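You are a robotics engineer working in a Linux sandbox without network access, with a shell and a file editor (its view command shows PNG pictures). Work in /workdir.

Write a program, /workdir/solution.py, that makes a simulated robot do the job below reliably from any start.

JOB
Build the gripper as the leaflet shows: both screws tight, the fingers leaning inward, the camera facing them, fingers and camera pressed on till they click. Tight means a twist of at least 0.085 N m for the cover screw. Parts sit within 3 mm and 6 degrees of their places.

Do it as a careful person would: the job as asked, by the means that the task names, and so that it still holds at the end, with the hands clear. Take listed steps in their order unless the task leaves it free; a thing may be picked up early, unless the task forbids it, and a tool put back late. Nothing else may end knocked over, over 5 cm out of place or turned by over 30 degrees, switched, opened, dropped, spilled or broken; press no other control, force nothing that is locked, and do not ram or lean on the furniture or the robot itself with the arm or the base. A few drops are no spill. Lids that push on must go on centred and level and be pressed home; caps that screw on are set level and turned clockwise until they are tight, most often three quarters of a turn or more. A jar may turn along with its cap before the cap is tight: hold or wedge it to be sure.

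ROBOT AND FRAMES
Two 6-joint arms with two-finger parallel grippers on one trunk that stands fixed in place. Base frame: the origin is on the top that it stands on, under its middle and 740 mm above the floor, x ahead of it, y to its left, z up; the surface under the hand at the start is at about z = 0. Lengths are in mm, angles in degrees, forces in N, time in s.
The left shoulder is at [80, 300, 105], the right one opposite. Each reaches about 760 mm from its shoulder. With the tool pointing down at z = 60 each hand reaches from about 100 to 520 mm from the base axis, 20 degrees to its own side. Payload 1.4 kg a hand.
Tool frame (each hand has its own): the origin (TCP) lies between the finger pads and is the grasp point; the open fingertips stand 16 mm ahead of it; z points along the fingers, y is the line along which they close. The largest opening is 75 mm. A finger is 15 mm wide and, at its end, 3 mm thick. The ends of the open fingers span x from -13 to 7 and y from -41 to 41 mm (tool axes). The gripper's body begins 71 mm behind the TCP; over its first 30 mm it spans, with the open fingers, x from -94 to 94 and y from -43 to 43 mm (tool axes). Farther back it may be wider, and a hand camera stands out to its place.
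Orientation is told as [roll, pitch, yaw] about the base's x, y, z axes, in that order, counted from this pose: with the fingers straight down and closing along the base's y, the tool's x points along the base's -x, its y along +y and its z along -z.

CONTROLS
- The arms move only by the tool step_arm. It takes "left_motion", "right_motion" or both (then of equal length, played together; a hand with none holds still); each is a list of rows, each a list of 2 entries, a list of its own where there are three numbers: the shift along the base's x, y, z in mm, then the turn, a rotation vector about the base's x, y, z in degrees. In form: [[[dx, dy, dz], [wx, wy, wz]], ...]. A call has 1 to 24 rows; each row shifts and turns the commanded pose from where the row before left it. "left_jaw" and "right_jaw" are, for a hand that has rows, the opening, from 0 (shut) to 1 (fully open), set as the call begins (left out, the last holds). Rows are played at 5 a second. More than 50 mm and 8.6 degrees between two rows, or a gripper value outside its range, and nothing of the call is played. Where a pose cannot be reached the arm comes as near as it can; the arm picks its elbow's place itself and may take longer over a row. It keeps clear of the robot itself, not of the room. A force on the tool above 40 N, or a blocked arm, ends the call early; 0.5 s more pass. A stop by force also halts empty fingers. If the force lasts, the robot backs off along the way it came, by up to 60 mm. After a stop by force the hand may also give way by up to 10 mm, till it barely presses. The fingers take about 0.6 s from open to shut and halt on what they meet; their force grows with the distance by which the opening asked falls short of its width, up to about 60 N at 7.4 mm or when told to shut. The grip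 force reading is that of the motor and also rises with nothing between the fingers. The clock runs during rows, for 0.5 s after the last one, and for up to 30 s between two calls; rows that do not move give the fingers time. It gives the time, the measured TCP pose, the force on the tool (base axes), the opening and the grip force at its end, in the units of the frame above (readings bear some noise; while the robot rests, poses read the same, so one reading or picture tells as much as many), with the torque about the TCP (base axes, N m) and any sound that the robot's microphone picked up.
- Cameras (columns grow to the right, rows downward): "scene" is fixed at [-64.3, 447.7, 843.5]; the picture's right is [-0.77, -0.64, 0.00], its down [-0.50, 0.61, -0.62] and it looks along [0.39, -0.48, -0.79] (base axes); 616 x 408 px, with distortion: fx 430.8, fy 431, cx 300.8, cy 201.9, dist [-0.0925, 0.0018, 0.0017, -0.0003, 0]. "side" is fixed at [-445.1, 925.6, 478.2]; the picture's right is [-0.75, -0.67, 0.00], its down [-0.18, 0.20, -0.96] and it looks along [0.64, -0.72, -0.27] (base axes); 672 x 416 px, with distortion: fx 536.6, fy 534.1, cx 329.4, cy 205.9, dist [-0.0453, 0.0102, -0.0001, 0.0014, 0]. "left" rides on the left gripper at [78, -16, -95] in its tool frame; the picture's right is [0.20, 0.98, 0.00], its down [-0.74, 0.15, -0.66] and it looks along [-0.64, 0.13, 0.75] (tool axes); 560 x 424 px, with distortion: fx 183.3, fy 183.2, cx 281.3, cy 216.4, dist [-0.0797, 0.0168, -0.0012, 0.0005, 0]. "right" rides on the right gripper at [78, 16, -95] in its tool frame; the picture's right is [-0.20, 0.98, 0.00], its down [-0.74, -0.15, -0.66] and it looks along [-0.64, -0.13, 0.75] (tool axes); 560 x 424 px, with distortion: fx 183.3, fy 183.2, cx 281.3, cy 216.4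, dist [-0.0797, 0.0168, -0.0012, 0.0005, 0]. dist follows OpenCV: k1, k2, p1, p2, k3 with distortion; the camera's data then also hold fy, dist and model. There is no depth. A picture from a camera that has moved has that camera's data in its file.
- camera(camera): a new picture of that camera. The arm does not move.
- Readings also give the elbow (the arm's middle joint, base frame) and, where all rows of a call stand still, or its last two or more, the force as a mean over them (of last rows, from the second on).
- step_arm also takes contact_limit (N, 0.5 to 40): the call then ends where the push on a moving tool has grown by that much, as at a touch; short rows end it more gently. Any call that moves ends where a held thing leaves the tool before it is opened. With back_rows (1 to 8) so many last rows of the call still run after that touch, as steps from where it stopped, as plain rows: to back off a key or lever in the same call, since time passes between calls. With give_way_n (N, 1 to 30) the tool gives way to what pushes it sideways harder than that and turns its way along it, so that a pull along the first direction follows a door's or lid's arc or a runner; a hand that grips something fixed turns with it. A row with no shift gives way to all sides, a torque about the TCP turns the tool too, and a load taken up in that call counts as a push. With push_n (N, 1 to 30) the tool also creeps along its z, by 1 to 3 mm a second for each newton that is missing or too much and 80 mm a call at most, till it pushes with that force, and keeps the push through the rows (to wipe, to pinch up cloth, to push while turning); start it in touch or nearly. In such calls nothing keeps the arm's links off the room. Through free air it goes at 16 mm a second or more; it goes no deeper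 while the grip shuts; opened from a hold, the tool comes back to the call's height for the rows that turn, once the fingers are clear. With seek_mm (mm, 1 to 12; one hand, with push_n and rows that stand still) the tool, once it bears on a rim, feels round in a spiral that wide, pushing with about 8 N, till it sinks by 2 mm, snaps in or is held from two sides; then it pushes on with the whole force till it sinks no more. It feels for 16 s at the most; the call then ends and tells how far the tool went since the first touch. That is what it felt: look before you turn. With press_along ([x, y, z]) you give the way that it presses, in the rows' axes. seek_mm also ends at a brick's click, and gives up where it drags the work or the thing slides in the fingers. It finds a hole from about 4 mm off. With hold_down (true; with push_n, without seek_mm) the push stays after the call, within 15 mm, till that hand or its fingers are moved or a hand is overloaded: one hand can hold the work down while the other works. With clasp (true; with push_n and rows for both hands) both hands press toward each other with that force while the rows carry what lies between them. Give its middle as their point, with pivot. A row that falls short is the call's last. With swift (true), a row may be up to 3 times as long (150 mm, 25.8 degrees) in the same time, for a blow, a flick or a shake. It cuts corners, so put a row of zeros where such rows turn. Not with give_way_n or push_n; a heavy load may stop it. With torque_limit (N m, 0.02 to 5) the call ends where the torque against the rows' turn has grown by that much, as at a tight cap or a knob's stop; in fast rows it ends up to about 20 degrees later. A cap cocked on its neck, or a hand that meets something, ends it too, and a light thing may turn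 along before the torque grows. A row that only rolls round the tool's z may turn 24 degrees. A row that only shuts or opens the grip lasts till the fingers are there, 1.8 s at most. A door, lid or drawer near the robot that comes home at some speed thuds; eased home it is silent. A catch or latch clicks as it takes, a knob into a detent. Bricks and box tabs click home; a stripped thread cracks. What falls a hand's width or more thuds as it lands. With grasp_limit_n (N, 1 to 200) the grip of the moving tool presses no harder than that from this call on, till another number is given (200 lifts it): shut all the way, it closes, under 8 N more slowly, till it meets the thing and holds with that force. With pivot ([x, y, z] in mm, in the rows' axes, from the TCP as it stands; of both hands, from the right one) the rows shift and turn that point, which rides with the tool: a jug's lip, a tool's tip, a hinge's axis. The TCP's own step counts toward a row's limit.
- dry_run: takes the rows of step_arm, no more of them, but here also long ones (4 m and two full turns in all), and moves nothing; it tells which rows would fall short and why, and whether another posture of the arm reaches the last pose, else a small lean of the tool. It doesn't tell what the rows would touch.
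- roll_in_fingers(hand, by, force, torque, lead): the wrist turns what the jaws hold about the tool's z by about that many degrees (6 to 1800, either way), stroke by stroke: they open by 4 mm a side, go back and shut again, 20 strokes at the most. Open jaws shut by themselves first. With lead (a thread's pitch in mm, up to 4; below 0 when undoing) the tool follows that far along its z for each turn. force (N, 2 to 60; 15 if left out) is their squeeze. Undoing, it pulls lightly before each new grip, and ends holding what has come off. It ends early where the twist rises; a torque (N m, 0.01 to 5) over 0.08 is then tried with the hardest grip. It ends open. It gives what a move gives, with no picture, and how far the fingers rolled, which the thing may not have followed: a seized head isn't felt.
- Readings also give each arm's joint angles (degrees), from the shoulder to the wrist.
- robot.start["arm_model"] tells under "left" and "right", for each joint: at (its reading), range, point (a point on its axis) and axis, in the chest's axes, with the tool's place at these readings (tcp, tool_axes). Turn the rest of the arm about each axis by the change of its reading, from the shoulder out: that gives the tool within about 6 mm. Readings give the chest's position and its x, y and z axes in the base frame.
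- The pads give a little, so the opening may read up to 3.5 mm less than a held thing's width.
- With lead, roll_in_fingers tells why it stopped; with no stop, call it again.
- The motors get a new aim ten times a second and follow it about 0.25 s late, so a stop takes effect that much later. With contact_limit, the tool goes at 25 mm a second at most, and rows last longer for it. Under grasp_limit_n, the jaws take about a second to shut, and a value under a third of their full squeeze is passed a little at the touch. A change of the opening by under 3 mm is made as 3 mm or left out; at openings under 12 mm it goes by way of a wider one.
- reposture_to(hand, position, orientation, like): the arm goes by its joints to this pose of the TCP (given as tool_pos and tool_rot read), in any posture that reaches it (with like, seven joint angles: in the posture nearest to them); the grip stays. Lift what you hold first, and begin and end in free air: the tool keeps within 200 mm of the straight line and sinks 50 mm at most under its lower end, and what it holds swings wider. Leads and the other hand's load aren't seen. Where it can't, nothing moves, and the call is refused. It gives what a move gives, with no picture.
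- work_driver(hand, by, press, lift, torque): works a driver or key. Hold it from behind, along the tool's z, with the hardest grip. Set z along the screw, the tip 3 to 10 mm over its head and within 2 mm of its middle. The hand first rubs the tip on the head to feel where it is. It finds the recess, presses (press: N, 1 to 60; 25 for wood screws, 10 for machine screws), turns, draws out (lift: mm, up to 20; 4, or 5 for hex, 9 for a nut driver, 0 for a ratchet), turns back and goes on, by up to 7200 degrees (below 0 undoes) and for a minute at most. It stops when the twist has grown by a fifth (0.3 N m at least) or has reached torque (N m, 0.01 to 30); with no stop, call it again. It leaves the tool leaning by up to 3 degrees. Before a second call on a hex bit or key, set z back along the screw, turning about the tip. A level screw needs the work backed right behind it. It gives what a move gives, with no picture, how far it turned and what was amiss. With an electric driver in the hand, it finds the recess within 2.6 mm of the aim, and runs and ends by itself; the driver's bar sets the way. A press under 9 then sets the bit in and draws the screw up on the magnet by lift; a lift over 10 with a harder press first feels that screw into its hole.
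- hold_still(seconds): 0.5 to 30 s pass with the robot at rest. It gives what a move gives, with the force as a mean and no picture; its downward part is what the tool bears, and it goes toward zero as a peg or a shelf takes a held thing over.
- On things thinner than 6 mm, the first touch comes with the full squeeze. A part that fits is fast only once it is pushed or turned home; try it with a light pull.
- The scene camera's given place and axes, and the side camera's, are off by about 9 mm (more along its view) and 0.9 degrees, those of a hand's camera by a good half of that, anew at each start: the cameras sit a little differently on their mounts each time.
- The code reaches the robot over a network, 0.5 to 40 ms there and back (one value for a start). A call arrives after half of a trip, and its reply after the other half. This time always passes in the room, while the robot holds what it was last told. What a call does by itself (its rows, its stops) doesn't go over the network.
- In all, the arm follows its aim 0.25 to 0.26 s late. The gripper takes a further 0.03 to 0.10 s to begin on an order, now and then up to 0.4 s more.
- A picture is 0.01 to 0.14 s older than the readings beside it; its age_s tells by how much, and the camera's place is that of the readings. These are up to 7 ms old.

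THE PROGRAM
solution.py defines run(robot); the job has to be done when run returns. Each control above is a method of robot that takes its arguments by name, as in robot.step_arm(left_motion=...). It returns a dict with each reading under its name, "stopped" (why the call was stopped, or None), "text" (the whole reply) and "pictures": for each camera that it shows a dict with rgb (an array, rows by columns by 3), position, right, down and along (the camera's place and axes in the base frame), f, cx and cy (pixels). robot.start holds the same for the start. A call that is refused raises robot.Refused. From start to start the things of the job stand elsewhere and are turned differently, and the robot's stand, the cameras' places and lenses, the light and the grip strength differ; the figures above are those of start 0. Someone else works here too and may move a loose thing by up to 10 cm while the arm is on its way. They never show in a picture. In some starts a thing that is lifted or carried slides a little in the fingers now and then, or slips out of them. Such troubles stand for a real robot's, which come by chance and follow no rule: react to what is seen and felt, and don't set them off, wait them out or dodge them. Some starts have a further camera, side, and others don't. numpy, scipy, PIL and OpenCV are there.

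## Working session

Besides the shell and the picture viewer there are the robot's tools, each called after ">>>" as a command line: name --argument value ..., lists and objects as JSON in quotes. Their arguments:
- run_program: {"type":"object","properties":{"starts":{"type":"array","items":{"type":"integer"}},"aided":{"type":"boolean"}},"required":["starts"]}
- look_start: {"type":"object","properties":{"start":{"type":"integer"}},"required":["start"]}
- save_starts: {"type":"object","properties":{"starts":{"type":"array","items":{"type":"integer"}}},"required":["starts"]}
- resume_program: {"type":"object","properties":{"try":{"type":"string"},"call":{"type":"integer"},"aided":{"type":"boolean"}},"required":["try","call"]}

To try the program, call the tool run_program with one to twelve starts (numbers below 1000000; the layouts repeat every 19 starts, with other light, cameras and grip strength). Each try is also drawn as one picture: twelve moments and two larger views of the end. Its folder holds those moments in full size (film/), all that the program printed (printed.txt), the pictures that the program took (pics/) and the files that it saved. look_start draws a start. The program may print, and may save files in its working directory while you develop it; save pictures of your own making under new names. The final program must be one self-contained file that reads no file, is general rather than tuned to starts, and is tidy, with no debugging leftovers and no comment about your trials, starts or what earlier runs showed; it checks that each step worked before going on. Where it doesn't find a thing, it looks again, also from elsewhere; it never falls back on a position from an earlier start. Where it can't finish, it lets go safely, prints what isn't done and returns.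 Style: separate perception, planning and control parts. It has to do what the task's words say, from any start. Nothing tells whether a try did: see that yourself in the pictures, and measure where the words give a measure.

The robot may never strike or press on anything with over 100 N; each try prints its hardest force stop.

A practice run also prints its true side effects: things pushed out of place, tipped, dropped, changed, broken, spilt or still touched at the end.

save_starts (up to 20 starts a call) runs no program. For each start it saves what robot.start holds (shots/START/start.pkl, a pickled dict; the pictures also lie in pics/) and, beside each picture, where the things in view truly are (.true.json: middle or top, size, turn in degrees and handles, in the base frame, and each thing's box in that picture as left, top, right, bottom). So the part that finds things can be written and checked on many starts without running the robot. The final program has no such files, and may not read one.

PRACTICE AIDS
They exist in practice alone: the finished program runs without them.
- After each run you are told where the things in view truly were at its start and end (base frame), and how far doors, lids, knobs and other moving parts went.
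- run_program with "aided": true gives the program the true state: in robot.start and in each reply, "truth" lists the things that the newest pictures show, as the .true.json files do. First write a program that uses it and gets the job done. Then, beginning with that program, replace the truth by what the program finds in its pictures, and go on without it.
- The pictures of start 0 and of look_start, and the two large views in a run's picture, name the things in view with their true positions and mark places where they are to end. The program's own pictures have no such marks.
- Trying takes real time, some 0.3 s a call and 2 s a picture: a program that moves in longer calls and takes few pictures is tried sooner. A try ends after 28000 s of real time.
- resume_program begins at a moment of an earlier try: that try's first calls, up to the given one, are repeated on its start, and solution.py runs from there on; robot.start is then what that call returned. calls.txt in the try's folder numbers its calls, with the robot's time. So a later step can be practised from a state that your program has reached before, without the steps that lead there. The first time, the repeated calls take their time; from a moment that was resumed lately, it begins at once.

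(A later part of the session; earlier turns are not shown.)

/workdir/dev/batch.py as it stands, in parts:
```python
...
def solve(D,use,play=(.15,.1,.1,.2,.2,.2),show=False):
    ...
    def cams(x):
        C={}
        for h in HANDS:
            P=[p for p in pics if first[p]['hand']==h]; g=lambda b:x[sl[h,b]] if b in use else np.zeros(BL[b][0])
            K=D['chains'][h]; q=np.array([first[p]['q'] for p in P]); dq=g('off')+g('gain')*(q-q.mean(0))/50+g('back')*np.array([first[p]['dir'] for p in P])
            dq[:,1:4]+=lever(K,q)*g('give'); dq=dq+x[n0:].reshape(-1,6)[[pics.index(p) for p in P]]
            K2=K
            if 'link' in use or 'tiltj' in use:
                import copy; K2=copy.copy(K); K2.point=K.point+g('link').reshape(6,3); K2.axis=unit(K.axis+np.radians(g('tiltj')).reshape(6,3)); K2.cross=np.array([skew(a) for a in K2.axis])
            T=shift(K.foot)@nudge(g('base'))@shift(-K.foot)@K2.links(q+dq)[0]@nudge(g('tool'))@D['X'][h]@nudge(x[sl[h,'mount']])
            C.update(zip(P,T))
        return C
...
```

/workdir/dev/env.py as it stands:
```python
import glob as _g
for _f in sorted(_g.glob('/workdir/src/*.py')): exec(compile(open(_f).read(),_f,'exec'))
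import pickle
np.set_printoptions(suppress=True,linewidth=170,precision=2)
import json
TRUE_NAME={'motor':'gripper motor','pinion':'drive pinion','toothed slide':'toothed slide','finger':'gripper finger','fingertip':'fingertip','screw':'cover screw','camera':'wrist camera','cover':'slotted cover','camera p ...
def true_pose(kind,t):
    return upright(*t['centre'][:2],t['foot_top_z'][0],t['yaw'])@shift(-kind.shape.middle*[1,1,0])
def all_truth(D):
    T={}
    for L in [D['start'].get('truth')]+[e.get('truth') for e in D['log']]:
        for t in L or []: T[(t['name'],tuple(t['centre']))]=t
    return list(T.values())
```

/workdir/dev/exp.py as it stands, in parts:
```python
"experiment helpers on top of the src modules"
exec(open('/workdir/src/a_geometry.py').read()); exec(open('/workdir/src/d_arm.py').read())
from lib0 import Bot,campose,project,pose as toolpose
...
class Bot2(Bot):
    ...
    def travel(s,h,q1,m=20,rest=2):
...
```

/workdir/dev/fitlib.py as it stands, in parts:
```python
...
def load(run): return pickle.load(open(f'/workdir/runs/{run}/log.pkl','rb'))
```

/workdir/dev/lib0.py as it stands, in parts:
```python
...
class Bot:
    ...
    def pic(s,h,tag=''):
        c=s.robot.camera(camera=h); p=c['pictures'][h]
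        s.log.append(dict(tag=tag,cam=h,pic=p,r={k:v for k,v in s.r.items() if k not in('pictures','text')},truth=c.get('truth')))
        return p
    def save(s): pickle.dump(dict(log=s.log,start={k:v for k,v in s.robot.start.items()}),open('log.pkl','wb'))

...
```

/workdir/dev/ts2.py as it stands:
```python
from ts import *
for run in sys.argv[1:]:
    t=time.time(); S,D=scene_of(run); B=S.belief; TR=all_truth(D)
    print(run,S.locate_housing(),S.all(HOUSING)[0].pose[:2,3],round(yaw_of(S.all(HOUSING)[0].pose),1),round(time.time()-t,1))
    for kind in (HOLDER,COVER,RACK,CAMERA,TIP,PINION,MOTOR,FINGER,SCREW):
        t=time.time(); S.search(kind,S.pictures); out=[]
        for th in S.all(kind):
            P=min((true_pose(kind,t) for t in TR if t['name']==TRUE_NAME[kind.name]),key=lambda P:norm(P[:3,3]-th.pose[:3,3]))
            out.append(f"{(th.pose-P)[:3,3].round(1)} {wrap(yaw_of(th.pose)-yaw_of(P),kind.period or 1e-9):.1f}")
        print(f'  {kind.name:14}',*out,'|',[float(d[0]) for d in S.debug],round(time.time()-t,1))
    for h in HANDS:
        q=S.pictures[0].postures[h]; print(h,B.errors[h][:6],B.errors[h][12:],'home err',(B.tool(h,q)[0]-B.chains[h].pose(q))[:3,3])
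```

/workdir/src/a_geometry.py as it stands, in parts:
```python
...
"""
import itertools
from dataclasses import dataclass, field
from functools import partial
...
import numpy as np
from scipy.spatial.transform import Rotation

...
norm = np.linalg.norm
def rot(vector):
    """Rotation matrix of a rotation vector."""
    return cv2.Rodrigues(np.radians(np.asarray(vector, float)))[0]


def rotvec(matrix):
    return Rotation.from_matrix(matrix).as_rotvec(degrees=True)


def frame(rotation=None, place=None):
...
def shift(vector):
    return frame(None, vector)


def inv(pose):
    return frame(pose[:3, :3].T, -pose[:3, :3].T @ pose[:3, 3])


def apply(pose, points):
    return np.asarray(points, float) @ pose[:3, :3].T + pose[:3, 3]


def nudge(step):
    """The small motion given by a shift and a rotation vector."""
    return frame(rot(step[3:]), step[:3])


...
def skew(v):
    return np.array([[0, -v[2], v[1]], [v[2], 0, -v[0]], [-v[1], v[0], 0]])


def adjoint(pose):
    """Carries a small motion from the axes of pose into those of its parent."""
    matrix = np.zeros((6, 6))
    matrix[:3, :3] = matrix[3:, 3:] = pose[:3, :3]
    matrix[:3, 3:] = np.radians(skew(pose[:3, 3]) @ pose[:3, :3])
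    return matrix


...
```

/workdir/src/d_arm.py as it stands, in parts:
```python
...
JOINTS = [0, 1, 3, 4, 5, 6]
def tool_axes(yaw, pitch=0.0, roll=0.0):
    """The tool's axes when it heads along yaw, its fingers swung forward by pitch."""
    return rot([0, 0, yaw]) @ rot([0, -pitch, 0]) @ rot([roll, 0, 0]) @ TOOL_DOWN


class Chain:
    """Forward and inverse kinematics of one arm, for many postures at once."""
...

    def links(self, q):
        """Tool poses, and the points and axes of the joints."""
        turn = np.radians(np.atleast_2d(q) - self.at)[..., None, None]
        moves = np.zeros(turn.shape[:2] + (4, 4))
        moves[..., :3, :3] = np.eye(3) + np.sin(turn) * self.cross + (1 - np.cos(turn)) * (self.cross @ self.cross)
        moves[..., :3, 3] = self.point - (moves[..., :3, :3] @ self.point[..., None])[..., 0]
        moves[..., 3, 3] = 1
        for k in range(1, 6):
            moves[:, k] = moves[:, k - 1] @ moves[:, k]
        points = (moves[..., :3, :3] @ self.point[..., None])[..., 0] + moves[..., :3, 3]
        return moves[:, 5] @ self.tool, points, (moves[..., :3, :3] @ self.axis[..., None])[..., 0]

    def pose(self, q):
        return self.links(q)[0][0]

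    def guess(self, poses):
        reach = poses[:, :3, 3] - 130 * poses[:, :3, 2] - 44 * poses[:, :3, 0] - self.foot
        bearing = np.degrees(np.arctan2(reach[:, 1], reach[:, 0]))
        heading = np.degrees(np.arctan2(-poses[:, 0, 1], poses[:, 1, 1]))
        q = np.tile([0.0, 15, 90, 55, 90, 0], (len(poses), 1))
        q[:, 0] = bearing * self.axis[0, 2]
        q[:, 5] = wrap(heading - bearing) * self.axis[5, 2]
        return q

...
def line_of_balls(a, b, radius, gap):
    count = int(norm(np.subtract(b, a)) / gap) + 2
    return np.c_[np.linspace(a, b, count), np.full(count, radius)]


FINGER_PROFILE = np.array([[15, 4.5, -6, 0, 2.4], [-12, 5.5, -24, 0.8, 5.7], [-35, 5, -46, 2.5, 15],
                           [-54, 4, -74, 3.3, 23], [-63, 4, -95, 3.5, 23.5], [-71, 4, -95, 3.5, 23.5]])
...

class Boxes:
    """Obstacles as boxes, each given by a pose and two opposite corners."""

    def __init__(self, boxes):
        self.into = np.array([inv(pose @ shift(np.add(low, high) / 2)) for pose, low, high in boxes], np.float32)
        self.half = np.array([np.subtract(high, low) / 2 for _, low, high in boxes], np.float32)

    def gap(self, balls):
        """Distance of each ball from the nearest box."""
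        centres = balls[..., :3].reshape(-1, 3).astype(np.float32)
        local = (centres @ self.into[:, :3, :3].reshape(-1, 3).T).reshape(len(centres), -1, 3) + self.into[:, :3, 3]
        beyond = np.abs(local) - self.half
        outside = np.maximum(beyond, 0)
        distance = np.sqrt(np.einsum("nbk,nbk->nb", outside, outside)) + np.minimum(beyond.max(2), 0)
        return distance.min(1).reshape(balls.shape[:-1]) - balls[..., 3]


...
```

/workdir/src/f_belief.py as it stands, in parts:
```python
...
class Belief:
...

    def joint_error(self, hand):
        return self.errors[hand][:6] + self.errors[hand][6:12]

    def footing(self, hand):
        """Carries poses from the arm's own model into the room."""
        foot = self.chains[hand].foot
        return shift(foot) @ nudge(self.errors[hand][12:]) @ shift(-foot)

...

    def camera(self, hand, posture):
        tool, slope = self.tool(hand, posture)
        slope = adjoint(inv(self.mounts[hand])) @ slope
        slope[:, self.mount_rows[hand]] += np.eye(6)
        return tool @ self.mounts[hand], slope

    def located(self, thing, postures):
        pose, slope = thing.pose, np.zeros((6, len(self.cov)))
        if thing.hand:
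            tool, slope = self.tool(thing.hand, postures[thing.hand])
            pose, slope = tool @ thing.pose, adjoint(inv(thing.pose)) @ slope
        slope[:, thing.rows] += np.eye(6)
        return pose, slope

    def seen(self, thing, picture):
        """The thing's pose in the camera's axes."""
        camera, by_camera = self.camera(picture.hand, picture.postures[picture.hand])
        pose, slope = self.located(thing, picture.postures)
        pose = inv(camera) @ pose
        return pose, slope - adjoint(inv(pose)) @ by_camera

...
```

View /tmp/a.png

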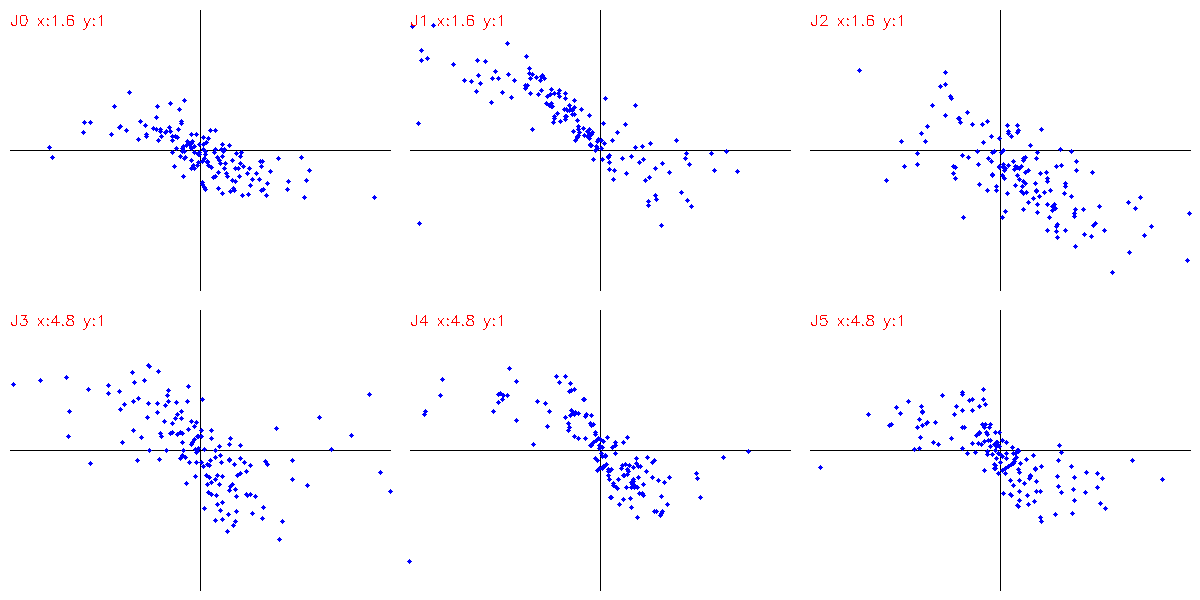

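```bash
cd /workdir/dev; python - <<'E'
from env import *
D=pickle.load(open('../runs/007_start0/log.pkl','rb')); st=D['start']
K=Chain(st['arm_model']['left'],shift(st['chest position']))
L=pickle.load(open('../runs/008_start0/fine.pkl','rb'))
for e in L[4:46]:
    C,R=K.pose(e[2]),K.pose(e[3]); print(e[0],round(e[1],1),C[:3,3],(R-C)[:3,3],rotvec(R[:3,:3]@C[:3,:3].T))
R=[e for e in L if e[0]=='rand']
c=K.links(np.array([e[2] for e in R]))[0]; r=K.links(np.array([e[3] for e in R]))[0]
e=(r-c)[:,:3,3]; print(e.mean(0),e.std(0))
E
head -20 ../runs/008_start0/calls.txt
```

```text
w 23.6 [329.99  60.01 119.99] [-0.29 -0.41 -3.  ] [0.1  0.34 0.27]
big 24.7 [305.86  83.56 103.81] [ 2.14 -1.26  1.98] [-0.75 -0.44 -0.23]
w 25.7 [305.86  83.56 103.81] [ 1.94 -1.16  1.78] [-0.68 -0.37 -0.23]
w 27.2 [305.86  83.56 103.81] [ 1.94 -1.16  1.78] [-0.68 -0.37 -0.23]
w 29.8 [305.86  83.56 103.81] [ 1.84 -1.16  1.68] [-0.61 -0.3  -0.23]
w 35.3 [305.86  83.56 103.81] [ 1.64 -1.16  1.58] [-0.61 -0.3  -0.23]
small 36.0 [306.79  82.6  104.31] [ 0.51 -0.2   0.69] [-0.24 -0.12 -0.07]
small 36.8 [307.71  81.64 104.81] [-0.01  0.46  0.09] [ 0.19 -0.15  0.1 ]
small 37.5 [308.65  80.68 105.33] [ 0.05  0.72 -0.33] [0.13 0.04 0.25]
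small 38.2 [309.58  79.72 105.86] [-0.08  1.38 -1.06] [0.5  0.09 0.32]
small 39.1 [310.52  78.76 106.4 ] [-0.72 -0.26 -0.4 ] [ 0.43  0.   -0.12]
small 39.9 [311.47  77.8  106.96] [-1.37  0.7  -1.16] [0.52 0.35 0.14]
small 40.6 [312.42  76.85 107.53] [-0.92  0.25 -1.33] [0.31 0.28 0.1 ]
small 41.3 [313.37  75.89 108.11] [-1.77  0.61 -1.51] [0.66 0.2  0.27]
small 42.1 [314.32  74.94 108.7 ] [-1.82  1.16 -1.8 ] [0.68 0.62 0.02]
small 42.8 [315.28  73.99 109.31] [-0.78  0.11 -1.01] [0.66 0.06 0.11]
small 43.5 [316.24  73.04 109.93] [-0.84  0.76 -1.83] [0.6  0.43 0.35]
small 44.3 [317.21  72.09 110.57] [-0.81  0.61 -1.67] [0.46 0.3  0.12]
small 45.0 [318.17  71.15 111.21] [-0.07  0.15 -1.51] [0.58 0.03 0.31]
small 45.7 [319.14  70.21 111.87] [-0.44 -0.31 -1.67] [0.37 0.13 0.05]
small 46.7 [320.12  69.27 112.54] [ 0.08  0.03 -0.45] [0.3  0.23 0.21]
big 47.8 [355.28  38.4  144.41] [-1.88 -0.   -3.61] [0.67 0.73 0.3 ]
w 48.8 [355.28  38.4  144.41] [-1.88  0.1  -3.51] [0.67 0.73 0.3 ]
w 50.3 [355.28  38.4  144.41] [-1.78  0.1  -3.41] [0.67 0.73 0.4 ]
w 52.9 [355.28  38.4  144.41] [-1.68  0.1  -3.31] [0.67 0.73 0.4 ]
w 58.4 [355.28  38.4  144.41] [-1.38  0.1  -3.01] [0.65 0.59 0.43]
small 59.1 [354.27  39.21 143.27] [-0.27 -0.71 -1.87] [0.26 0.36 0.21]
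small 59.8 [353.25  40.03 142.15] [ 0.65 -1.13 -0.75] [-0.05  0.18 -0.02]
small 60.6 [352.24  40.85 141.04] [ 1.36 -0.15 -0.04] [ 0.1  -0.12  0.2 ]
small 61.3 [351.22  41.68 139.95] [ 0.48 -0.88  1.05] [-0.1  -0.09 -0.16]
small 62.0 [350.2   42.51 138.86] [ 1.3  -1.21  1.84] [-0.39 -0.13 -0.11]
small 62.8 [349.19  43.34 137.79] [ 0.11 -0.74  0.21] [-0.2   0.2  -0.06]
small 63.5 [348.17  44.18 136.74] [ 1.43 -0.78  0.76] [-0.46 -0.04 -0.05]
small 64.2 [347.16  45.03 135.7 ] [ 1.64 -0.43  0.9 ] [-0.01 -0.22  0.18]
small 65.0 [346.14  45.88 134.67] [ 0.96 -0.48  0.13] [-0.28 -0.1  -0.09]
small 65.8 [345.12  46.73 133.65] [ 1.58 -0.33  0.65] [-0.5  -0.06  0.06]
small 66.6 [344.11  47.59 132.65] [ 0.89 -0.69 -0.75] [-0.33 -0.19 -0.07]
small 67.3 [343.09  48.45 131.66] [ 0.51 -0.25  0.54] [-0.19 -0.11 -0.05]
small 68.1 [342.08  49.32 130.68] [ 0.72 -1.22  1.62] [-0.5  -0.12  0.11]
small 68.8 [341.07  50.19 129.72] [ 0.53 -0.59  1.58] [-0.19 -0.25 -0.1 ]
small 69.5 [340.05  51.06 128.77] [ 0.65 -1.36  1.83] [-0.63 -0.24 -0.06]
rand 70.3 [327.82  59.43 119.39] [ 1.48 -1.33  3.81] [-0.79 -0.12 -0.07]
[ 0.75 -0.37 -0.43] [1.33 1.28 1.75]
1 2.8 s step_arm
2 3.5 s step_arm
3 5.0 s hold_still
4 7.5 s hold_still
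5 13.1 s hold_still
6 23.6 s hold_still
7 24.7 s step_arm
8 25.7 s hold_still
9 27.2 s hold_still
10 29.8 s hold_still
11 35.3 s hold_still
12 36.0 s step_arm
13 36.8 s step_arm
14 37.5 s step_arm
15 38.2 s step_arm
16 39.1 s step_arm
17 39.9 s step_arm
18 40.6 s step_arm
19 41.3 s step_arm
20 42.1 s step_arm
```

```bash
cd /workdir; cat > solution.py <<'E'
import sys,time; sys.path.insert(0,'/workdir/dev')
from exp import *
np.set_printoptions(suppress=True,linewidth=170,precision=2)
def run(robot):
    b=Bot2(robot,[]); h='left'; K=b.ch[h]; z=[[0,0,0],[0,0,0]]; L=[]
    def rd(r): return K.solve(toolpose(r,h),np.array(r[h+'_joint angles'])[JOINTS])[0][0]
    def st(tag,rows,**k):
        b.r=r=robot.step_arm(left_motion=rows,**k)
        for d,w in rows: b.cmd[h]=frame(rot(w)@b.cmd[h][:3,:3],b.cmd[h][:3,3]+d)
        P=toolpose(r,h); qc=K.solve(b.cmd[h],rd(r))[0][0]
        L.append((tag,qc,rd(r),{k:v for k,v in r.items() if k!='pictures'}))
        print(tag,r['time_s'],P[:3,3],'lag',(b.cmd[h]-P)[:3,3],rotvec(b.cmd[h][:3,:3]@P[:3,:3].T),'F',r[h+'_contact_force'],r[h+'_moment'],r['stopped'] or '',{k:v for k,v in r.items() if k not in robot.start and 'allow' not in k and k!='stopped'} or '')
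    T=frame(tool_axes(-60,5),[290,125,60]); q=K.solve(T)[0][0]
    st('shut',[z],left_jaw=0); b.travel(h,q)
    st('down',[[[0,0,-10],[0,0,0]]]*3); b.pic(h,'press')
    for k in range(12):
        st('down',[[[0,0,-4],[0,0,0]],z,z])
        if k%3==2: b.pic(h,'press')
        if b.r[h+'_contact_force'][2]>25: break
    for k in range(5): st('up',[[[0,0,4],[0,0,0]],z,z])
    st('up',[[[0,0,(40-b.cmd[h][2,3])/2],[0,0,0]]]*2)
    st('limit',[[[0,0,-4],[0,0,0]]]*14,contact_limit=4)
    st('still',[z]); st('up',[[[0,0,10],[0,0,0]]]); st('up',[[[0,0,10],[0,0,0]]]); b.cmd[h]=b.pose(h)
    st('push',[z]*15,push_n=10,press_along=[0,0,-1]); st('still',[z]*3); st('up',[[[0,0,5],[0,0,0]]]);st('up',[[[0,0,5],[0,0,0]]]); st('up',[[[0,0,5],[0,0,0]]]); b.cmd[h]=b.pose(h)
    st('push',[z]*24,push_n=25,press_along=[0,0,-1]); b.pic(h,'press'); st('up',[[[0,0,5],[0,0,0]]]);st('up',[[[0,0,5],[0,0,0]]]); st('up',[[[0,0,5],[0,0,0]]]); b.cmd[h]=b.pose(h)
    st('seek',[z]*5,push_n=10,seek_mm=3,press_along=[0,0,-1]); st('up',[[[0,0,5],[0,0,0]]]);st('up',[[[0,0,5],[0,0,0]]]); st('up',[[[0,0,20],[0,0,0]]])
    pickle.dump(L,open('fine.pkl','wb')); b.save()
E
```

```text
(no output)
```

>>> run_program --starts '[0]'

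```text
start 0: the program ran to its end; ended at 62 s after 44 calls; force stops 0; side effects: none; picture: runs/009_start0/film.png
truly, at the start (base frame, mm): gripper motor middle [380.0, 358.0, 19.0], turned -7.0 degrees; drive pinion middle [140.0, 89.0, 5.0], turned -9.0 degrees; toothed slide middle [242.0, 30.0, 14.0], turned -165.0 degrees; toothed slide middle [410.0, 124.0, 14.0], turned -12.0 degrees; slotted cover middle [281.0, 237.0, 8.0], turned 162.0 degrees; fingertip middle [450.0, 7.0, 12.0], turned -83.0 degrees; fingertip middle [496.0, -232.0, 12.0], turned 116.0 degrees; camera post middle [389.0, -215.0, 47.0], turned -98.0 degrees; cover screw middle [368.0, -25.0, 17.0], turned -172.0 degrees; cover screw middle [327.0, -348.0, 9.0], turned 89.0 degrees; gripper finger middle [407.0, 221.0, 30.0], turned 158.0 degrees; gripper finger middle [252.0, -217.0, 30.0], turned 128.0 degrees; wrist camera middle [122.0, -187.0, 17.0], turned -36.0 degrees; t-handle hex key middle [382.0, -260.0, 57.0], turned -98.0 degrees; tool holder middle [391.0, -200.0, 13.0], turned -98.0 degrees; parts bin middle [605.0, 370.0, 63.0], turned -90.0 degrees
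truly, at the end (base frame, mm): gripper motor middle [380.0, 358.0, 19.0], turned -7.0 degrees; drive pinion middle [140.0, 89.0, 5.0], turned -9.0 degrees; toothed slide middle [242.0, 30.0, 14.0], turned -165.0 degrees; toothed slide middle [410.0, 124.0, 14.0], turned -12.0 degrees; slotted cover middle [281.0, 237.0, 8.0], turned 162.0 degrees; fingertip middle [450.0, 7.0, 12.0], turned -83.0 degrees; fingertip middle [496.0, -232.0, 12.0], turned 116.0 degrees; camera post middle [389.0, -215.0, 47.0], turned -98.0 degrees; cover screw middle [368.0, -25.0, 17.0], turned -172.0 degrees; cover screw middle [327.0, -348.0, 9.0], turned 89.0 degrees; gripper finger middle [407.0, 221.0, 30.0], turned 158.0 degrees; gripper finger middle [252.0, -217.0, 30.0], turned 128.0 degrees; wrist camera middle [122.0, -187.0, 17.0], turned -36.0 degrees; t-handle hex key middle [382.0, -260.0, 57.0], turned -98.0 degrees; tool holder middle [391.0, -200.0, 13.0], turned -98.0 degrees; filament spool middle [615.0, -450.0, 31.0], turned -71.0 degrees
as asked; the commanded pose now lies on the row's line, as far along as the tool got {'stopped in row 6 (left hand)': "the force on the tool changed by as much as was asked; the commanded pose now lies on the row's line, as far along as the tool got"}
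still 27.6 [290.4 125.2  26.5] lag [ -0.4  -0.2 -42.5] [ 0.32 -0.16  0.03] F [0.4, -0.7, -0.1] [-0.02, 0.02, 0.02]  {'left_mean force': [0.1, 0.09, 0.06], 'right_mean force': [-0.12, 0.06, -0.09]}
up 28.3 [289.1 126.2  33.7] lag [  0.9  -1.2 -39.7] [ 0.11 -0.4   0.03] F [-0.4, -0.3, 0.3] [0.0, -0.03, -0.01]  
up 29.0 [290.4 125.3  42.9] lag [ -0.4  -0.3 -38.9] [ 0.24 -0.21  0.03] F [0.7, -1.0, -1.2] [-0.01, -0.01, 0.02]  
push 32.6 [290.9 124.4  25.7] lag [-0.5  0.9 17.2] [ 0.33  0.42 -0.02] F [-0.1, 0.9, 9.8] [-0.51, -0.08, -0.01]  {'left_mean force': [0.06, 0.64, 6.55], 'right_mean force': [-0.11, 0.03, -0.03]}
still 33.7 [290.9 124.4  25.7] lag [-0.5  0.9 17.2] [ 0.33  0.42 -0.02] F [0.0, 0.7, 9.2] [-0.48, -0.1, -0.04]  {'left_mean force': [-0.03, 0.59, 9.81], 'right_mean force': [0.09, -0.02, -0.18]}
up 34.4 [290.9 124.3  26. ] lag [-0.5  1.  21.9] [ 0.33  0.42 -0.02] F [-1.9, 1.6, 5.2] [-0.25, -0.03, -0.01]  
up 35.2 [290.7 124.4  26.2] lag [-0.3  0.9 26.7] [ 0.33  0.42 -0.02] F [0.3, 1.1, 3.0] [-0.11, 0.0, 0.01]  
up 35.9 [289.6 125.4  26.9] lag [ 0.8 -0.1 31. ] [0.09 0.05 0.  ] F [-0.6, 1.0, -0.7] [-0.04, -0.02, -0.04]  
push 41.2 [291.1 123.6  22.4] lag [-1.5  1.8  4.5] [1.82 1.05 0.1 ] F [-3.7, 5.5, 24.3] [-1.34, -0.43, -0.1]  {'left_mean force': [-2.92, 4.67, 20.93], 'right_mean force': [-0.05, -0.07, -0.15]}
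up 42.0 [290.7 123.8  22.7] lag [-1.1  1.6  9.2] [1.78 0.91 0.11] F [-2.4, 5.9, 22.2] [-1.32, -0.34, -0.05]  
up 42.7 [290.3 123.9  22.8] lag [-0.7  1.5 14.1] [1.78 0.91 0.11] F [-4.3, 4.7, 18.5] [-1.1, -0.31, -0.1]  
up 43.4 [290.3 123.9  23.1] lag [-0.7  1.5 18.8] [1.78 0.91 0.11] F [-2.8, 3.8, 14.4] [-0.86, -0.24, -0.09]  
seek 60.2 [289.7 119.7  20.8] lag [0.6 4.2 2.3] [ 4.5   0.26 -1.26] F [0.4, 4.9, 9.7] [-0.6, -0.05, 0.09]  {'left_mean force': [-1.5, 5.51, 9.67], 'right_mean force': [-0.02, 0.03, 0.0], 'the left tool went since the first touch': [-0.7, -3.0, -3.8]}
up 60.9 [289.7 119.8  21. ] lag [0.6 4.1 7.1] [ 4.36  0.3  -1.38] F [-0.8, 4.8, 6.1] [-0.44, 0.01, 0.03]  
up 61.6 [289.7 119.8  21.3] lag [ 0.6  4.1 11.8] [ 4.36  0.3  -1.38] F [0.2, 4.5, 1.0] [-0.24, 0.01, -0.01]  
up 62.4 [291.6 111.7  36.5] lag [-1.3 12.2 16.6] [ 5.22  0.78 -0.66] F [-2.0, 0.6, -0.9] [0.01, -0.01, 0.0]
```

```bash
cd /workdir; cat runs/009_start0/printed.txt | cut -c1-260
```

```text
shut 1.2 [397.8 295.9 124. ] lag [-0.1  0.5  0.1] [0.  0.  0.1] F [-1.4, -0.3, -0.8] [-0.01, -0.02, -0.01]  {'left_mean force': [0.18, -0.11, -0.1], 'right_mean force': [0.08, -0.09, 0.18]}
down 4.8 [291.5 124.9  32.6] lag [-1.5  0.1 -2.6] [ 0.07  0.27 -0.22] F [0.4, -0.2, 1.2] [0.03, 0.01, 0.05]  
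down 6.0 [291.2 125.   28.2] lag [-1.2  0.  -2.2] [-0.01  0.22 -0.22] F [0.0, 0.4, 0.6] [0.04, 0.03, -0.02]  {'left_mean force': [0.21, 0.34, 0.42], 'right_mean force': [0.13, 0.3, 0.22]}
down 7.1 [291.3 124.9  26.4] lag [-1.3  0.1 -4.4] [ 0.07  0.27 -0.22] F [0.7, -0.1, 3.0] [-0.16, 0.01, 0.02]  {'left_mean force': [0.95, -0.13, 3.52], 'right_mean force': [-0.28, 0.26, -0.09]}
down 8.2 [291.5 125.1  26.2] lag [-1.5 -0.1 -8.2] [ 0.07  0.27 -0.22] F [-0.1, -0.5, 5.2] [-0.27, -0.05, -0.01]  {'left_mean force': [0.39, 0.33, 6.92], 'right_mean force': [0.14, -0.23, -0.09]}
down 9.4 [291.4 124.9  25.9] lag [ -1.4   0.1 -11.9] [ 0.07  0.27 -0.12] F [0.4, 0.1, 9.4] [-0.51, -0.12, 0.01]  {'left_mean force': [0.5, 0.5, 10.01], 'right_mean force': [0.16, -0.18, -0.09]}
down 10.5 [291.4 124.6  25.6] lag [ -1.4   0.4 -15.6] [ 0.2   0.46 -0.13] F [-0.5, 0.9, 10.6] [-0.59, -0.17, -0.02]  {'left_mean force': [-0.33, 1.45, 12.06], 'right_mean force': [0.2, 0.23, -0.04]}
down 11.7 [291.5 124.4  25.1] lag [ -1.5   0.6 -19.1] [ 0.41  0.7  -0.14] F [0.3, 2.3, 12.4] [-0.68, -0.22, -0.04]  {'left_mean force': [-0.48, 2.31, 13.4], 'right_mean force': [0.09, 0.25, -0.21]}
down 12.8 [291.9 124.4  24.2] lag [ -1.9   0.6 -22.2] [ 0.83  1.17 -0.16] F [-1.6, 2.7, 14.7] [-0.8, -0.25, -0.02]  {'left_mean force': [-1.65, 2.96, 15.13], 'right_mean force': [-0.14, -0.13, 0.07]}
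down 13.9 [291.9 124.3  24. ] lag [ -1.9   0.7 -26. ] [ 0.96  1.13 -0.15] F [-2.5, 3.8, 16.2] [-0.96, -0.27, -0.09]  {'left_mean force': [-2.87, 4.74, 16.79], 'right_mean force': [-0.09, -0.07, 0.18]}
down 15.1 [291.9 124.2  23.7] lag [ -1.9   0.8 -29.7] [ 1.01  1.04 -0.04] F [-2.5, 3.8, 19.7] [-1.03, -0.29, -0.08]  {'left_mean force': [-2.58, 4.4, 19.47], 'right_mean force': [0.04, 0.17, 0.1]}
down 16.2 [292.2 124.   23.1] lag [ -2.2   1.  -33.1] [1.42 0.93 0.09] F [-3.8, 4.8, 21.8] [-1.23, -0.36, -0.12]  {'left_mean force': [-3.38, 5.16, 22.41], 'right_mean force': [0.21, -0.25, -0.05]}
down 17.4 [292.2 123.9  22.8] lag [ -2.2   1.1 -36.8] [1.46 1.07 0.08] F [-3.9, 4.9, 23.9] [-1.34, -0.39, -0.12]  {'left_mean force': [-3.46, 5.54, 24.37], 'right_mean force': [0.03, 0.01, -0.12]}
down 18.5 [292.  124.   21.3] lag [ -2.    1.  -39.3] [ 1.55  1.12 -0.02] F [-3.6, 7.0, 25.5] [-1.49, -0.42, -0.13]  {'left_mean force': [-3.8, 6.71, 26.18], 'right_mean force': [0.07, 0.07, -0.36]}
up 19.6 [292.1 123.5  22.7] lag [ -2.1   1.5 -36.7] [ 1.67  1.31 -0.03] F [-3.8, 4.9, 24.1] [-1.33, -0.43, -0.15]  {'left_mean force': [-4.18, 6.15, 23.67], 'right_mean force': [-0.01, -0.14, 0.05]}
up 20.8 [292.1 123.5  23. ] lag [ -2.1   1.5 -33. ] [ 1.67  1.31 -0.03] F [-3.8, 5.8, 21.0] [-1.16, -0.34, -0.13]  {'left_mean force': [-3.33, 4.64, 21.25], 'right_mean force': [0.17, -0.05, 0.13]}
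up 21.9 [292.1 123.6  23.2] lag [ -2.1   1.4 -29.2] [ 1.67  1.31 -0.03] F [-3.3, 4.2, 19.0] [-1.05, -0.32, -0.12]  {'left_mean force': [-3.13, 4.98, 18.73], 'right_mean force': [-0.1, -0.17, -0.12]}
up 23.0 [292.2 123.8  23.2] lag [ -2.2   1.2 -25.2] [ 1.67  1.31 -0.03] F [-2.5, 5.8, 16.9] [-0.91, -0.28, -0.08]  {'left_mean force': [-2.88, 4.59, 14.95], 'right_mean force': [0.22, 0.18, 0.09]}
up 24.2 [292.3 123.9  23.4] lag [ -2.3   1.1 -21.4] [ 1.67  1.31 -0.03] F [-3.8, 3.8, 12.7] [-0.77, -0.27, -0.09]  {'left_mean force': [-3.15, 4.1, 12.0], 'right_mean force': [0.28, -0.29, -0.12]}
up 25.1 [289.9 125.4  39.8] lag [ 0.1 -0.4  0.2] [ 0.42 -0.33  0.04] F [-0.2, 0.9, -0.8] [-0.06, -0.03, -0.02]  
limit 26.9 [290.  124.7  26.4] lag [ -0.    0.3 -42.4] [ 0.51 -0.28  0.14] F [-0.5, 1.2, -0.6] [-0.05, -0.01, -0.02] stopped in row 6 (left hand): the force on the tool changed by as much as was asked; the commanded pose now lies on the row's line, as far alon
still 27.6 [290.4 125.2  26.5] lag [ -0.4  -0.2 -42.5] [ 0.32 -0.16  0.03] F [0.4, -0.7, -0.1] [-0.02, 0.02, 0.02]  {'left_mean force': [0.1, 0.09, 0.06], 'right_mean force': [-0.12, 0.06, -0.09]}
up 28.3 [289.1 126.2  33.7] lag [  0.9  -1.2 -39.7] [ 0.11 -0.4   0.03] F [-0.4, -0.3, 0.3] [0.0, -0.03, -0.01]  
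up 29.0 [290.4 125.3  42.9] lag [ -0.4  -0.3 -38.9] [ 0.24 -0.21  0.03] F [0.7, -1.0, -1.2] [-0.01, -0.01, 0.02]  
push 32.6 [290.9 124.4  25.7] lag [-0.5  0.9 17.2] [ 0.33  0.42 -0.02] F [-0.1, 0.9, 9.8] [-0.51, -0.08, -0.01]  {'left_mean force': [0.06, 0.64, 6.55], 'right_mean force': [-0.11, 0.03, -0.03]}
still 33.7 [290.9 124.4  25.7] lag [-0.5  0.9 17.2] [ 0.33  0.42 -0.02] F [0.0, 0.7, 9.2] [-0.48, -0.1, -0.04]  {'left_mean force': [-0.03, 0.59, 9.81], 'right_mean force': [0.09, -0.02, -0.18]}
up 34.4 [290.9 124.3  26. ] lag [-0.5  1.  21.9] [ 0.33  0.42 -0.02] F [-1.9, 1.6, 5.2] [-0.25, -0.03, -0.01]  
up 35.2 [290.7 124.4  26.2] lag [-0.3  0.9 26.7] [ 0.33  0.42 -0.02] F [0.3, 1.1, 3.0] [-0.11, 0.0, 0.01]  
up 35.9 [289.6 125.4  26.9] lag [ 0.8 -0.1 31. ] [0.09 0.05 0.  ] F [-0.6, 1.0, -0.7] [-0.04, -0.02, -0.04]  
push 41.2 [291.1 123.6  22.4] lag [-1.5  1.8  4.5] [1.82 1.05 0.1 ] F [-3.7, 5.5, 24.3] [-1.34, -0.43, -0.1]  {'left_mean force': [-2.92, 4.67, 20.93], 'right_mean force': [-0.05, -0.07, -0.15]}
up 42.0 [290.7 123.8  22.7] lag [-1.1  1.6  9.2] [1.78 0.91 0.11] F [-2.4, 5.9, 22.2] [-1.32, -0.34, -0.05]  
up 42.7 [290.3 123.9  22.8] lag [-0.7  1.5 14.1] [1.78 0.91 0.11] F [-4.3, 4.7, 18.5] [-1.1, -0.31, -0.1]  
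up 43.4 [290.3 123.9  23.1] lag [-0.7  1.5 18.8] [1.78 0.91 0.11] F [-2.8, 3.8, 14.4] [-0.86, -0.24, -0.09]  
seek 60.2 [289.7 119.7  20.8] lag [0.6 4.2 2.3] [ 4.5   0.26 -1.26] F [0.4, 4.9, 9.7] [-0.6, -0.05, 0.09]  {'left_mean force': [-1.5, 5.51, 9.67], 'right_mean force': [-0.02, 0.03, 0.0], 'the left tool went since the first touch': [-0.7, -3.0, -3.8]}
up 60.9 [289.7 119.8  21. ] lag [0.6 4.1 7.1] [ 4.36  0.3  -1.38] F [-0.8, 4.8, 6.1] [-0.44, 0.01, 0.03]  
up 61.6 [289.7 119.8  21.3] lag [ 0.6  4.1 11.8] [ 4.36  0.3  -1.38] F [0.2, 4.5, 1.0] [-0.24, 0.01, -0.01]  
up 62.4 [291.6 111.7  36.5] lag [-1.3 12.2 16.6] [ 5.22  0.78 -0.66] F [-2.0, 0.6, -0.9] [0.01, -0.01, 0.0]  
```

```bash
cd /workdir/dev; python - <<'E'
from env import *
D=pickle.load(open('../runs/007_start0/log.pkl','rb')); st=D['start']
K=Chain(st['arm_model']['left'],shift(st['chest position']))
L=pickle.load(open('../runs/009_start0/fine.pkl','rb'))
for tag,qc,q,r in L[1:20]:
    (T,),(P,),(A,)=K.links(q); F=np.array(r.get('left_mean force',r['left_contact_force'])); M=np.array(r['left_moment'])
    tau=np.cross(A,T[:3,3]-P)@F/1000+A@M
    print(tag,'lag',qc-q,'tau',tau,'k',(-tau/np.radians(qc-q)).round())
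E
```

```text
down lag [ 0.11  0.17  0.44 -0.35 -0.12 -0.09] tau [-0.07 -0.33 -0.38 -0.06  0.05  0.04] k [ 37. 110.  49.  -9.  23.  23.]
down lag [ 0.07  0.12  0.39 -0.35 -0.16 -0.13] tau [-0.1  -0.06 -0.02  0.07  0.08 -0.04] k [ 73.  28.   3.  12.  28. -16.]
down lag [ 0.09  0.37  0.64 -0.75 -0.13 -0.12] tau [-0.16 -1.11 -1.12 -0.22 -0.01 -0.01] k [ 98. 172. 101. -17.  -4.  -3.]
down lag [ 0.14  0.69  1.17 -1.61 -0.12 -0.07] tau [-0.13 -2.09 -1.72 -0.09 -0.02 -0.02] k [ 54. 172.  84.  -3.  -9. -21.]
down lag [ 0.09  1.02  1.68 -2.44 -0.12 -0.01] tau [-0.21 -3.12 -2.58 -0.23 -0.09 -0.01] k [129. 175.  88.  -5. -45. -26.]
down lag [ 0.04  1.53  1.98 -3.03 -0.15 -0.07] tau [-0.26 -3.67 -2.7   0.01 -0.07 -0.03] k [360. 137.  78.   0. -26. -19.]
down lag [ 0.03  2.12  2.15 -3.47 -0.14 -0.09] tau [-0.41 -4.08 -2.87  0.09  0.   -0.06] k [739. 110.  76.   1.   2. -35.]
down lag [ 0.09  2.94  1.96 -3.47 -0.11 -0.06] tau [-0.38 -4.54 -2.93  0.3  -0.09 -0.  ] k [232.  88.  86.   5. -48.  -1.]
down lag [ 0.15  3.38  2.38 -4.27  0.03 -0.  ] tau [-0.5  -4.94 -2.71  0.71 -0.09 -0.06] k [ 196.   84.   65.   10.  183. -671.]
down lag [ 0.18  3.74  2.86 -5.16  0.14  0.12] tau [-0.49 -5.76 -3.5   0.59 -0.12 -0.05] k [159.  88.  70.   7.  51.  22.]
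down lag [ 0.38  4.22  3.16 -5.77  0.56  0.42] tau [-0.48 -6.65 -3.95  0.7  -0.22 -0.07] k [73. 90. 72.  7. 22.  9.]
down lag [ 0.34  4.75  3.45 -6.45  0.49  0.37] tau [-0.56 -7.25 -4.38  0.7  -0.22 -0.07] k [95. 88. 73.  6. 25. 11.]
down lag [ 0.36  5.21  3.52 -6.9   0.52  0.29] tau [-0.76 -7.76 -4.53  0.84 -0.19 -0.08] k [122.  85.  74.   7.  21.  17.]
up lag [ 0.28  4.98  3.15 -6.07  0.49  0.21] tau [-0.54 -7.01 -3.96  0.86 -0.19 -0.09] k [108.  81.  72.   8.  23.  24.]
up lag [ 0.28  4.55  2.75 -5.24  0.49  0.21] tau [-0.36 -6.31 -3.8   0.62 -0.25 -0.07] k [72. 79. 79.  7. 29. 19.]
up lag [ 0.3   4.14  2.3  -4.38  0.49  0.22] tau [-0.48 -5.54 -3.14  0.68 -0.13 -0.08] k [93. 77. 78.  9. 15. 20.]
up lag [ 0.34  3.73  1.81 -3.48  0.5   0.26] tau [-0.48 -4.43 -2.34  0.65 -0.1  -0.04] k [81. 68. 74. 11. 12.  9.]
up lag [ 0.36  3.33  1.35 -2.62  0.5   0.29] tau [-0.31 -3.54 -1.63  0.68 -0.12 -0.04] k [48. 61. 69. 15. 14.  8.]
up lag [ 0.33  0.07 -0.11  0.04  0.56  0.33] tau [-0.15  0.2   0.35  0.1   0.06 -0.03] k [  26. -175.  187. -157.   -6.    6.]
```

```bash
cd /workdir
python - <<'E'
s=open('src/d_arm.py').read()
s=s.replace('''    def links(self, q):''','''    def corrected(self, footing, error):
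        """The same arm on another footing, its joints being off their readings by error."""
        twin = copy.copy(self)
        twin.at, twin.tool = self.at - error, footing @ self.tool
        twin.point, twin.axis = apply(footing, self.point), self.axis @ footing[:3, :3].T
        twin.cross = np.array([skew(a) for a in twin.axis])
        return twin

    def links(self, q):''')
s=s.replace('''    def guess(self, poses):''','''    def rates(self, q, point):
        """For each joint, the shift of a point on the tool and the tool's turn, per degree."""
        _, (points,), (axes,) = self.links(q)
        return np.c_[np.radians(np.cross(axes, point - points)), axes]

    def guess(self, poses):''')
a=s.index("FINGER_PROFILE = "); b=s.index("class Boxes")
s=s[:a]+'''def jaw_balls():
    """Balls that fill the finger on the tool's +y side when the jaws are shut."""
    balls = []
    for z in (14, 11, 7, 2, -4, -12, -21, -32, -44, -58):
        rear, inner, outer = (np.interp(-z, -JAW_PROFILE[:, 0], column) for column in JAW_PROFILE.T[1:])
        r, y = (outer - inner) / 2, (outer + inner) / 2
        balls.append(line_of_balls([JAW_FRONT - 0.7 * r, y, z], [rear + r, y, z], r, max(4.5, 1.7 * r)))
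    return np.vstack(balls + [[[-86, 13, -66, 13], [-3, 13, -64, 12]]])


JAW_BALLS = jaw_balls()


def hand_balls(opening, lens):
    """Balls that fill the hand; those far from the fingertips are grown by a margin."""
    jaw = JAW_BALLS + [0, opening / 2, 0, 0]
    lens = lens + [8, 0, -9]
    balls = np.vstack([line_of_balls([x, -36, -85], [x, 36, -85], 17, 30) for x in (-12, -45, -78)]
                      + [line_of_balls([-44, 0, -115], [-44, 0, -175], 31, 35), [[-78, 0, -115, 24], [*lens, 20]],
                         line_of_balls(lens, [-15, 0, -122], 8, 16), jaw, jaw * [1, -1, 1, 1]])
    balls[:, 3] += 0.05 * np.maximum(norm(balls[:, [0, 2]] - [0, 15], axis=1) - 12, 0)
    return balls


def part_balls(kind, pose):
    """Balls that fill a held part."""
    balls = []
    for low, high in kind.boxes:
        counts = np.ceil((high - low) / np.clip((high - low).min(), 8, 14)).astype(int)
        cell = (high - low) / counts
        centres = low + cell * (np.array(list(np.ndindex(*counts))) + 0.5)
        balls.append(np.c_[apply(pose, centres), np.full(len(centres), 0.42 * norm(cell))])
    return np.vstack(balls)


def carried(poses, balls):
    """The balls as each of the poses places them."""
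    centres = balls[:, :3] @ poses[:, :3, :3].transpose(0, 2, 1) + poses[:, None, :3, 3]
    return np.concatenate([centres, np.broadcast_to(balls[:, 3:], centres.shape[:2] + (1,))], 2)


'''+s[b:]
open('src/d_arm.py','w').write(s)
s=open('src/a_geometry.py').read()
s=s.replace("import itertools\n","import copy\nimport itertools\n").replace("from scipy.spatial","from scipy import ndimage\nfrom scipy.spatial")
open('src/a_geometry.py','w').write(s)
s=open('src/f_belief.py').read()
a=s.index("    def joint_error"); b=s.index("    def camera(self")
s=s[:a]+'''    def arm(self, hand):
        """The arm as it truly moves for given readings of its joints."""
        chain, errors = self.chains[hand], self.errors[hand]
        return chain.corrected(shift(chain.foot) @ nudge(errors[12:]) @ shift(-chain.foot), errors[:6] + errors[6:12])

    def tool(self, hand, posture):
        """The tool's true pose, and how that depends on what the filter holds."""
        arm = self.arm(hand)
        tool = arm.pose(posture)
        by_joint = (arm.rates(posture, tool[:3, 3]).reshape(6, 2, 3) @ tool[:3, :3]).reshape(6, 6).T
        slope = np.zeros((6, len(self.cov)))
        slope[:, self.arm_rows[hand]] = np.hstack([by_joint, by_joint, adjoint(inv(tool) @ shift(arm.foot))])
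        return tool, slope

'''+s[b:]
s=s.replace('''    def seen(self, thing, picture):''','''    def relative(self, thing, other, postures):
        """The thing's pose in the other's axes."""
        (pose, slope), (base, by_base) = self.located(thing, postures), self.located(other, postures)
        pose = inv(base) @ pose
        return pose, slope - adjoint(inv(pose)) @ by_base

    def hand_over(self, thing, hand, postures):
        """From now on the thing goes with that hand, or with the table if there is none."""
        pose, slope = self.located(thing, postures)
        if hand:
            tool, by_tool = self.tool(hand, postures[hand])
            pose = inv(tool) @ pose
            slope = slope - adjoint(inv(pose)) @ by_tool
        link = slope @ self.cov
        self.cov[thing.rows], self.cov[:, thing.rows] = link, link.T
        self.cov[thing.rows, thing.rows] = link @ slope.T
        thing.pose, thing.hand = pose, hand

    def seen(self, thing, picture):''')
open('src/f_belief.py','w').write(s)
E
cp dev/exp.py dev/exp_old.py; cd dev; python ts2.py 007_start0 & python ts2.py 007_start3 > /tmp/o2; wait; cat /tmp/o2
```

```text
hand 0.83 hand 0.83 007_start0 True [330.08  19.55] -89.9 8.6
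  tool holder    [ 0.3 -0.1 -0. ] -0.5 | [0.37, 0.77, 0.14, 0.13, 0.09, 0.05] 2.0
  cover          [-0.1 -0.2 -0.1] 0.1 | [0.73, 0.07, 0.06, 0.05, 0.04, 0.07] 2.3
  toothed slide  [ 0.4 -0.6 -0. ] 0.5 [ 0.2 -0.8 -0. ] 0.4 | [0.45, 0.43, 0.06, 0.05, 0.07, 0.08, 0.07] 2.5
  camera         [-0.1  0.  -0. ] 0.5 | [0.64, 0.17] 1.2
  fingertip      [ 0.5  0.  -0. ] 0.9 [ 0.3 -0.4  0. ] 1.6 | [0.64, 0.65, 0.07, 0.04, 0.06, 0.05, 0.04] 2.2
  pinion         [ 0.4 -0.5 -0. ] -0.3 | [0.29] 0.9
  motor          [-0.   0.6 -0. ] 0.5 | [0.11, 0.58, 0.05, 0.07, 0.05, 0.03] 2.4
  finger         [ 0.7 -0.  -0. ] 0.3 [ 0.6 -0.8 -0. ] 0.3 | [0.63, 0.59, 0.05, 0.04, 0.04, 0.05, 0.06] 2.6
  screw          [ 0.  -0.7 -0. ] 0.0 | [0.41, 0.03, 0.02, 0.02, 0.01, 0.02, 0.0] 1.0
left [-0.09  0.53 -1.88  3.75  0.28  1.34] [ 9.47 -0.32 -7.73  0.09 -0.55  0.  ] home err [-0.35  0.05  2.51]
right [-0.01  0.94 -1.78  1.33  0.53  1.13] [ 0.96  0.15 -6.69 -0.01 -0.95  0.  ] home err [ 0.26 -0.08  1.12]
hand 0.91 hand 0.84 007_start3 True [379.17  69.66] -89.8 8.8
  tool holder    [ 1.6  0.5 -0. ] 0.1 | [0.74, 0.72, 0.13, 0.37, 0.06, 0.12] 1.9
  cover          [-0.6 -1.1 -0. ] -0.1 | [0.08, 0.73, 0.05, 0.08, 0.07, 0.09] 2.5
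  toothed slide  [-0.5 -0.7  0. ] 0.4 [-1.9 -0.7 -0. ] 0.6 | [0.53, 0.48, 0.08, 0.06, 0.08, 0.06] 2.4
  camera         [ 0.9  0.4 -0. ] 0.1 | [0.82, 0.07] 1.0
  fingertip      [ 0.6 -0.   0. ] 0.1 [-0.1 -1.3  0. ] 0.6 | [0.75, 0.67, 0.05, 0.04, 0.04, 0.04] 2.5
  pinion         [-1.6 -0.6 -0. ] 0.4 | [0.29] 0.8
  motor          [-2.3 -1.  -0. ] 1.2 | [0.09, 0.1, 0.66, 0.05, 0.04, 0.04] 2.4
  finger         [ 0.8  0.1 -0. ] -0.4 [-0.3 -1.1 -0. ] -0.0 | [0.55, 0.62, 0.12, 0.03, 0.08, 0.04, 0.03] 2.4
  screw          [-1.2 -0.3 -0. ] 0.0 [ 1.  -0.7 -0. ] 0.0 | [0.48, 0.07, 0.07, 0.5, 0.07, 0.07, 0.03] 1.0
left [ 0.04  0.95 -1.75  3.9   0.26 -3.8 ] [10.1  -2.94 -7.62  0.01 -0.91 -0.  ] home err [-1.    0.76  2.05]
right [-0.36  0.79 -1.66  1.   -1.54 -1.99] [ 0.67 -1.29 -5.85 -0.23 -0.88 -0.  ] home err [1.34 0.5  1.7 ]
```

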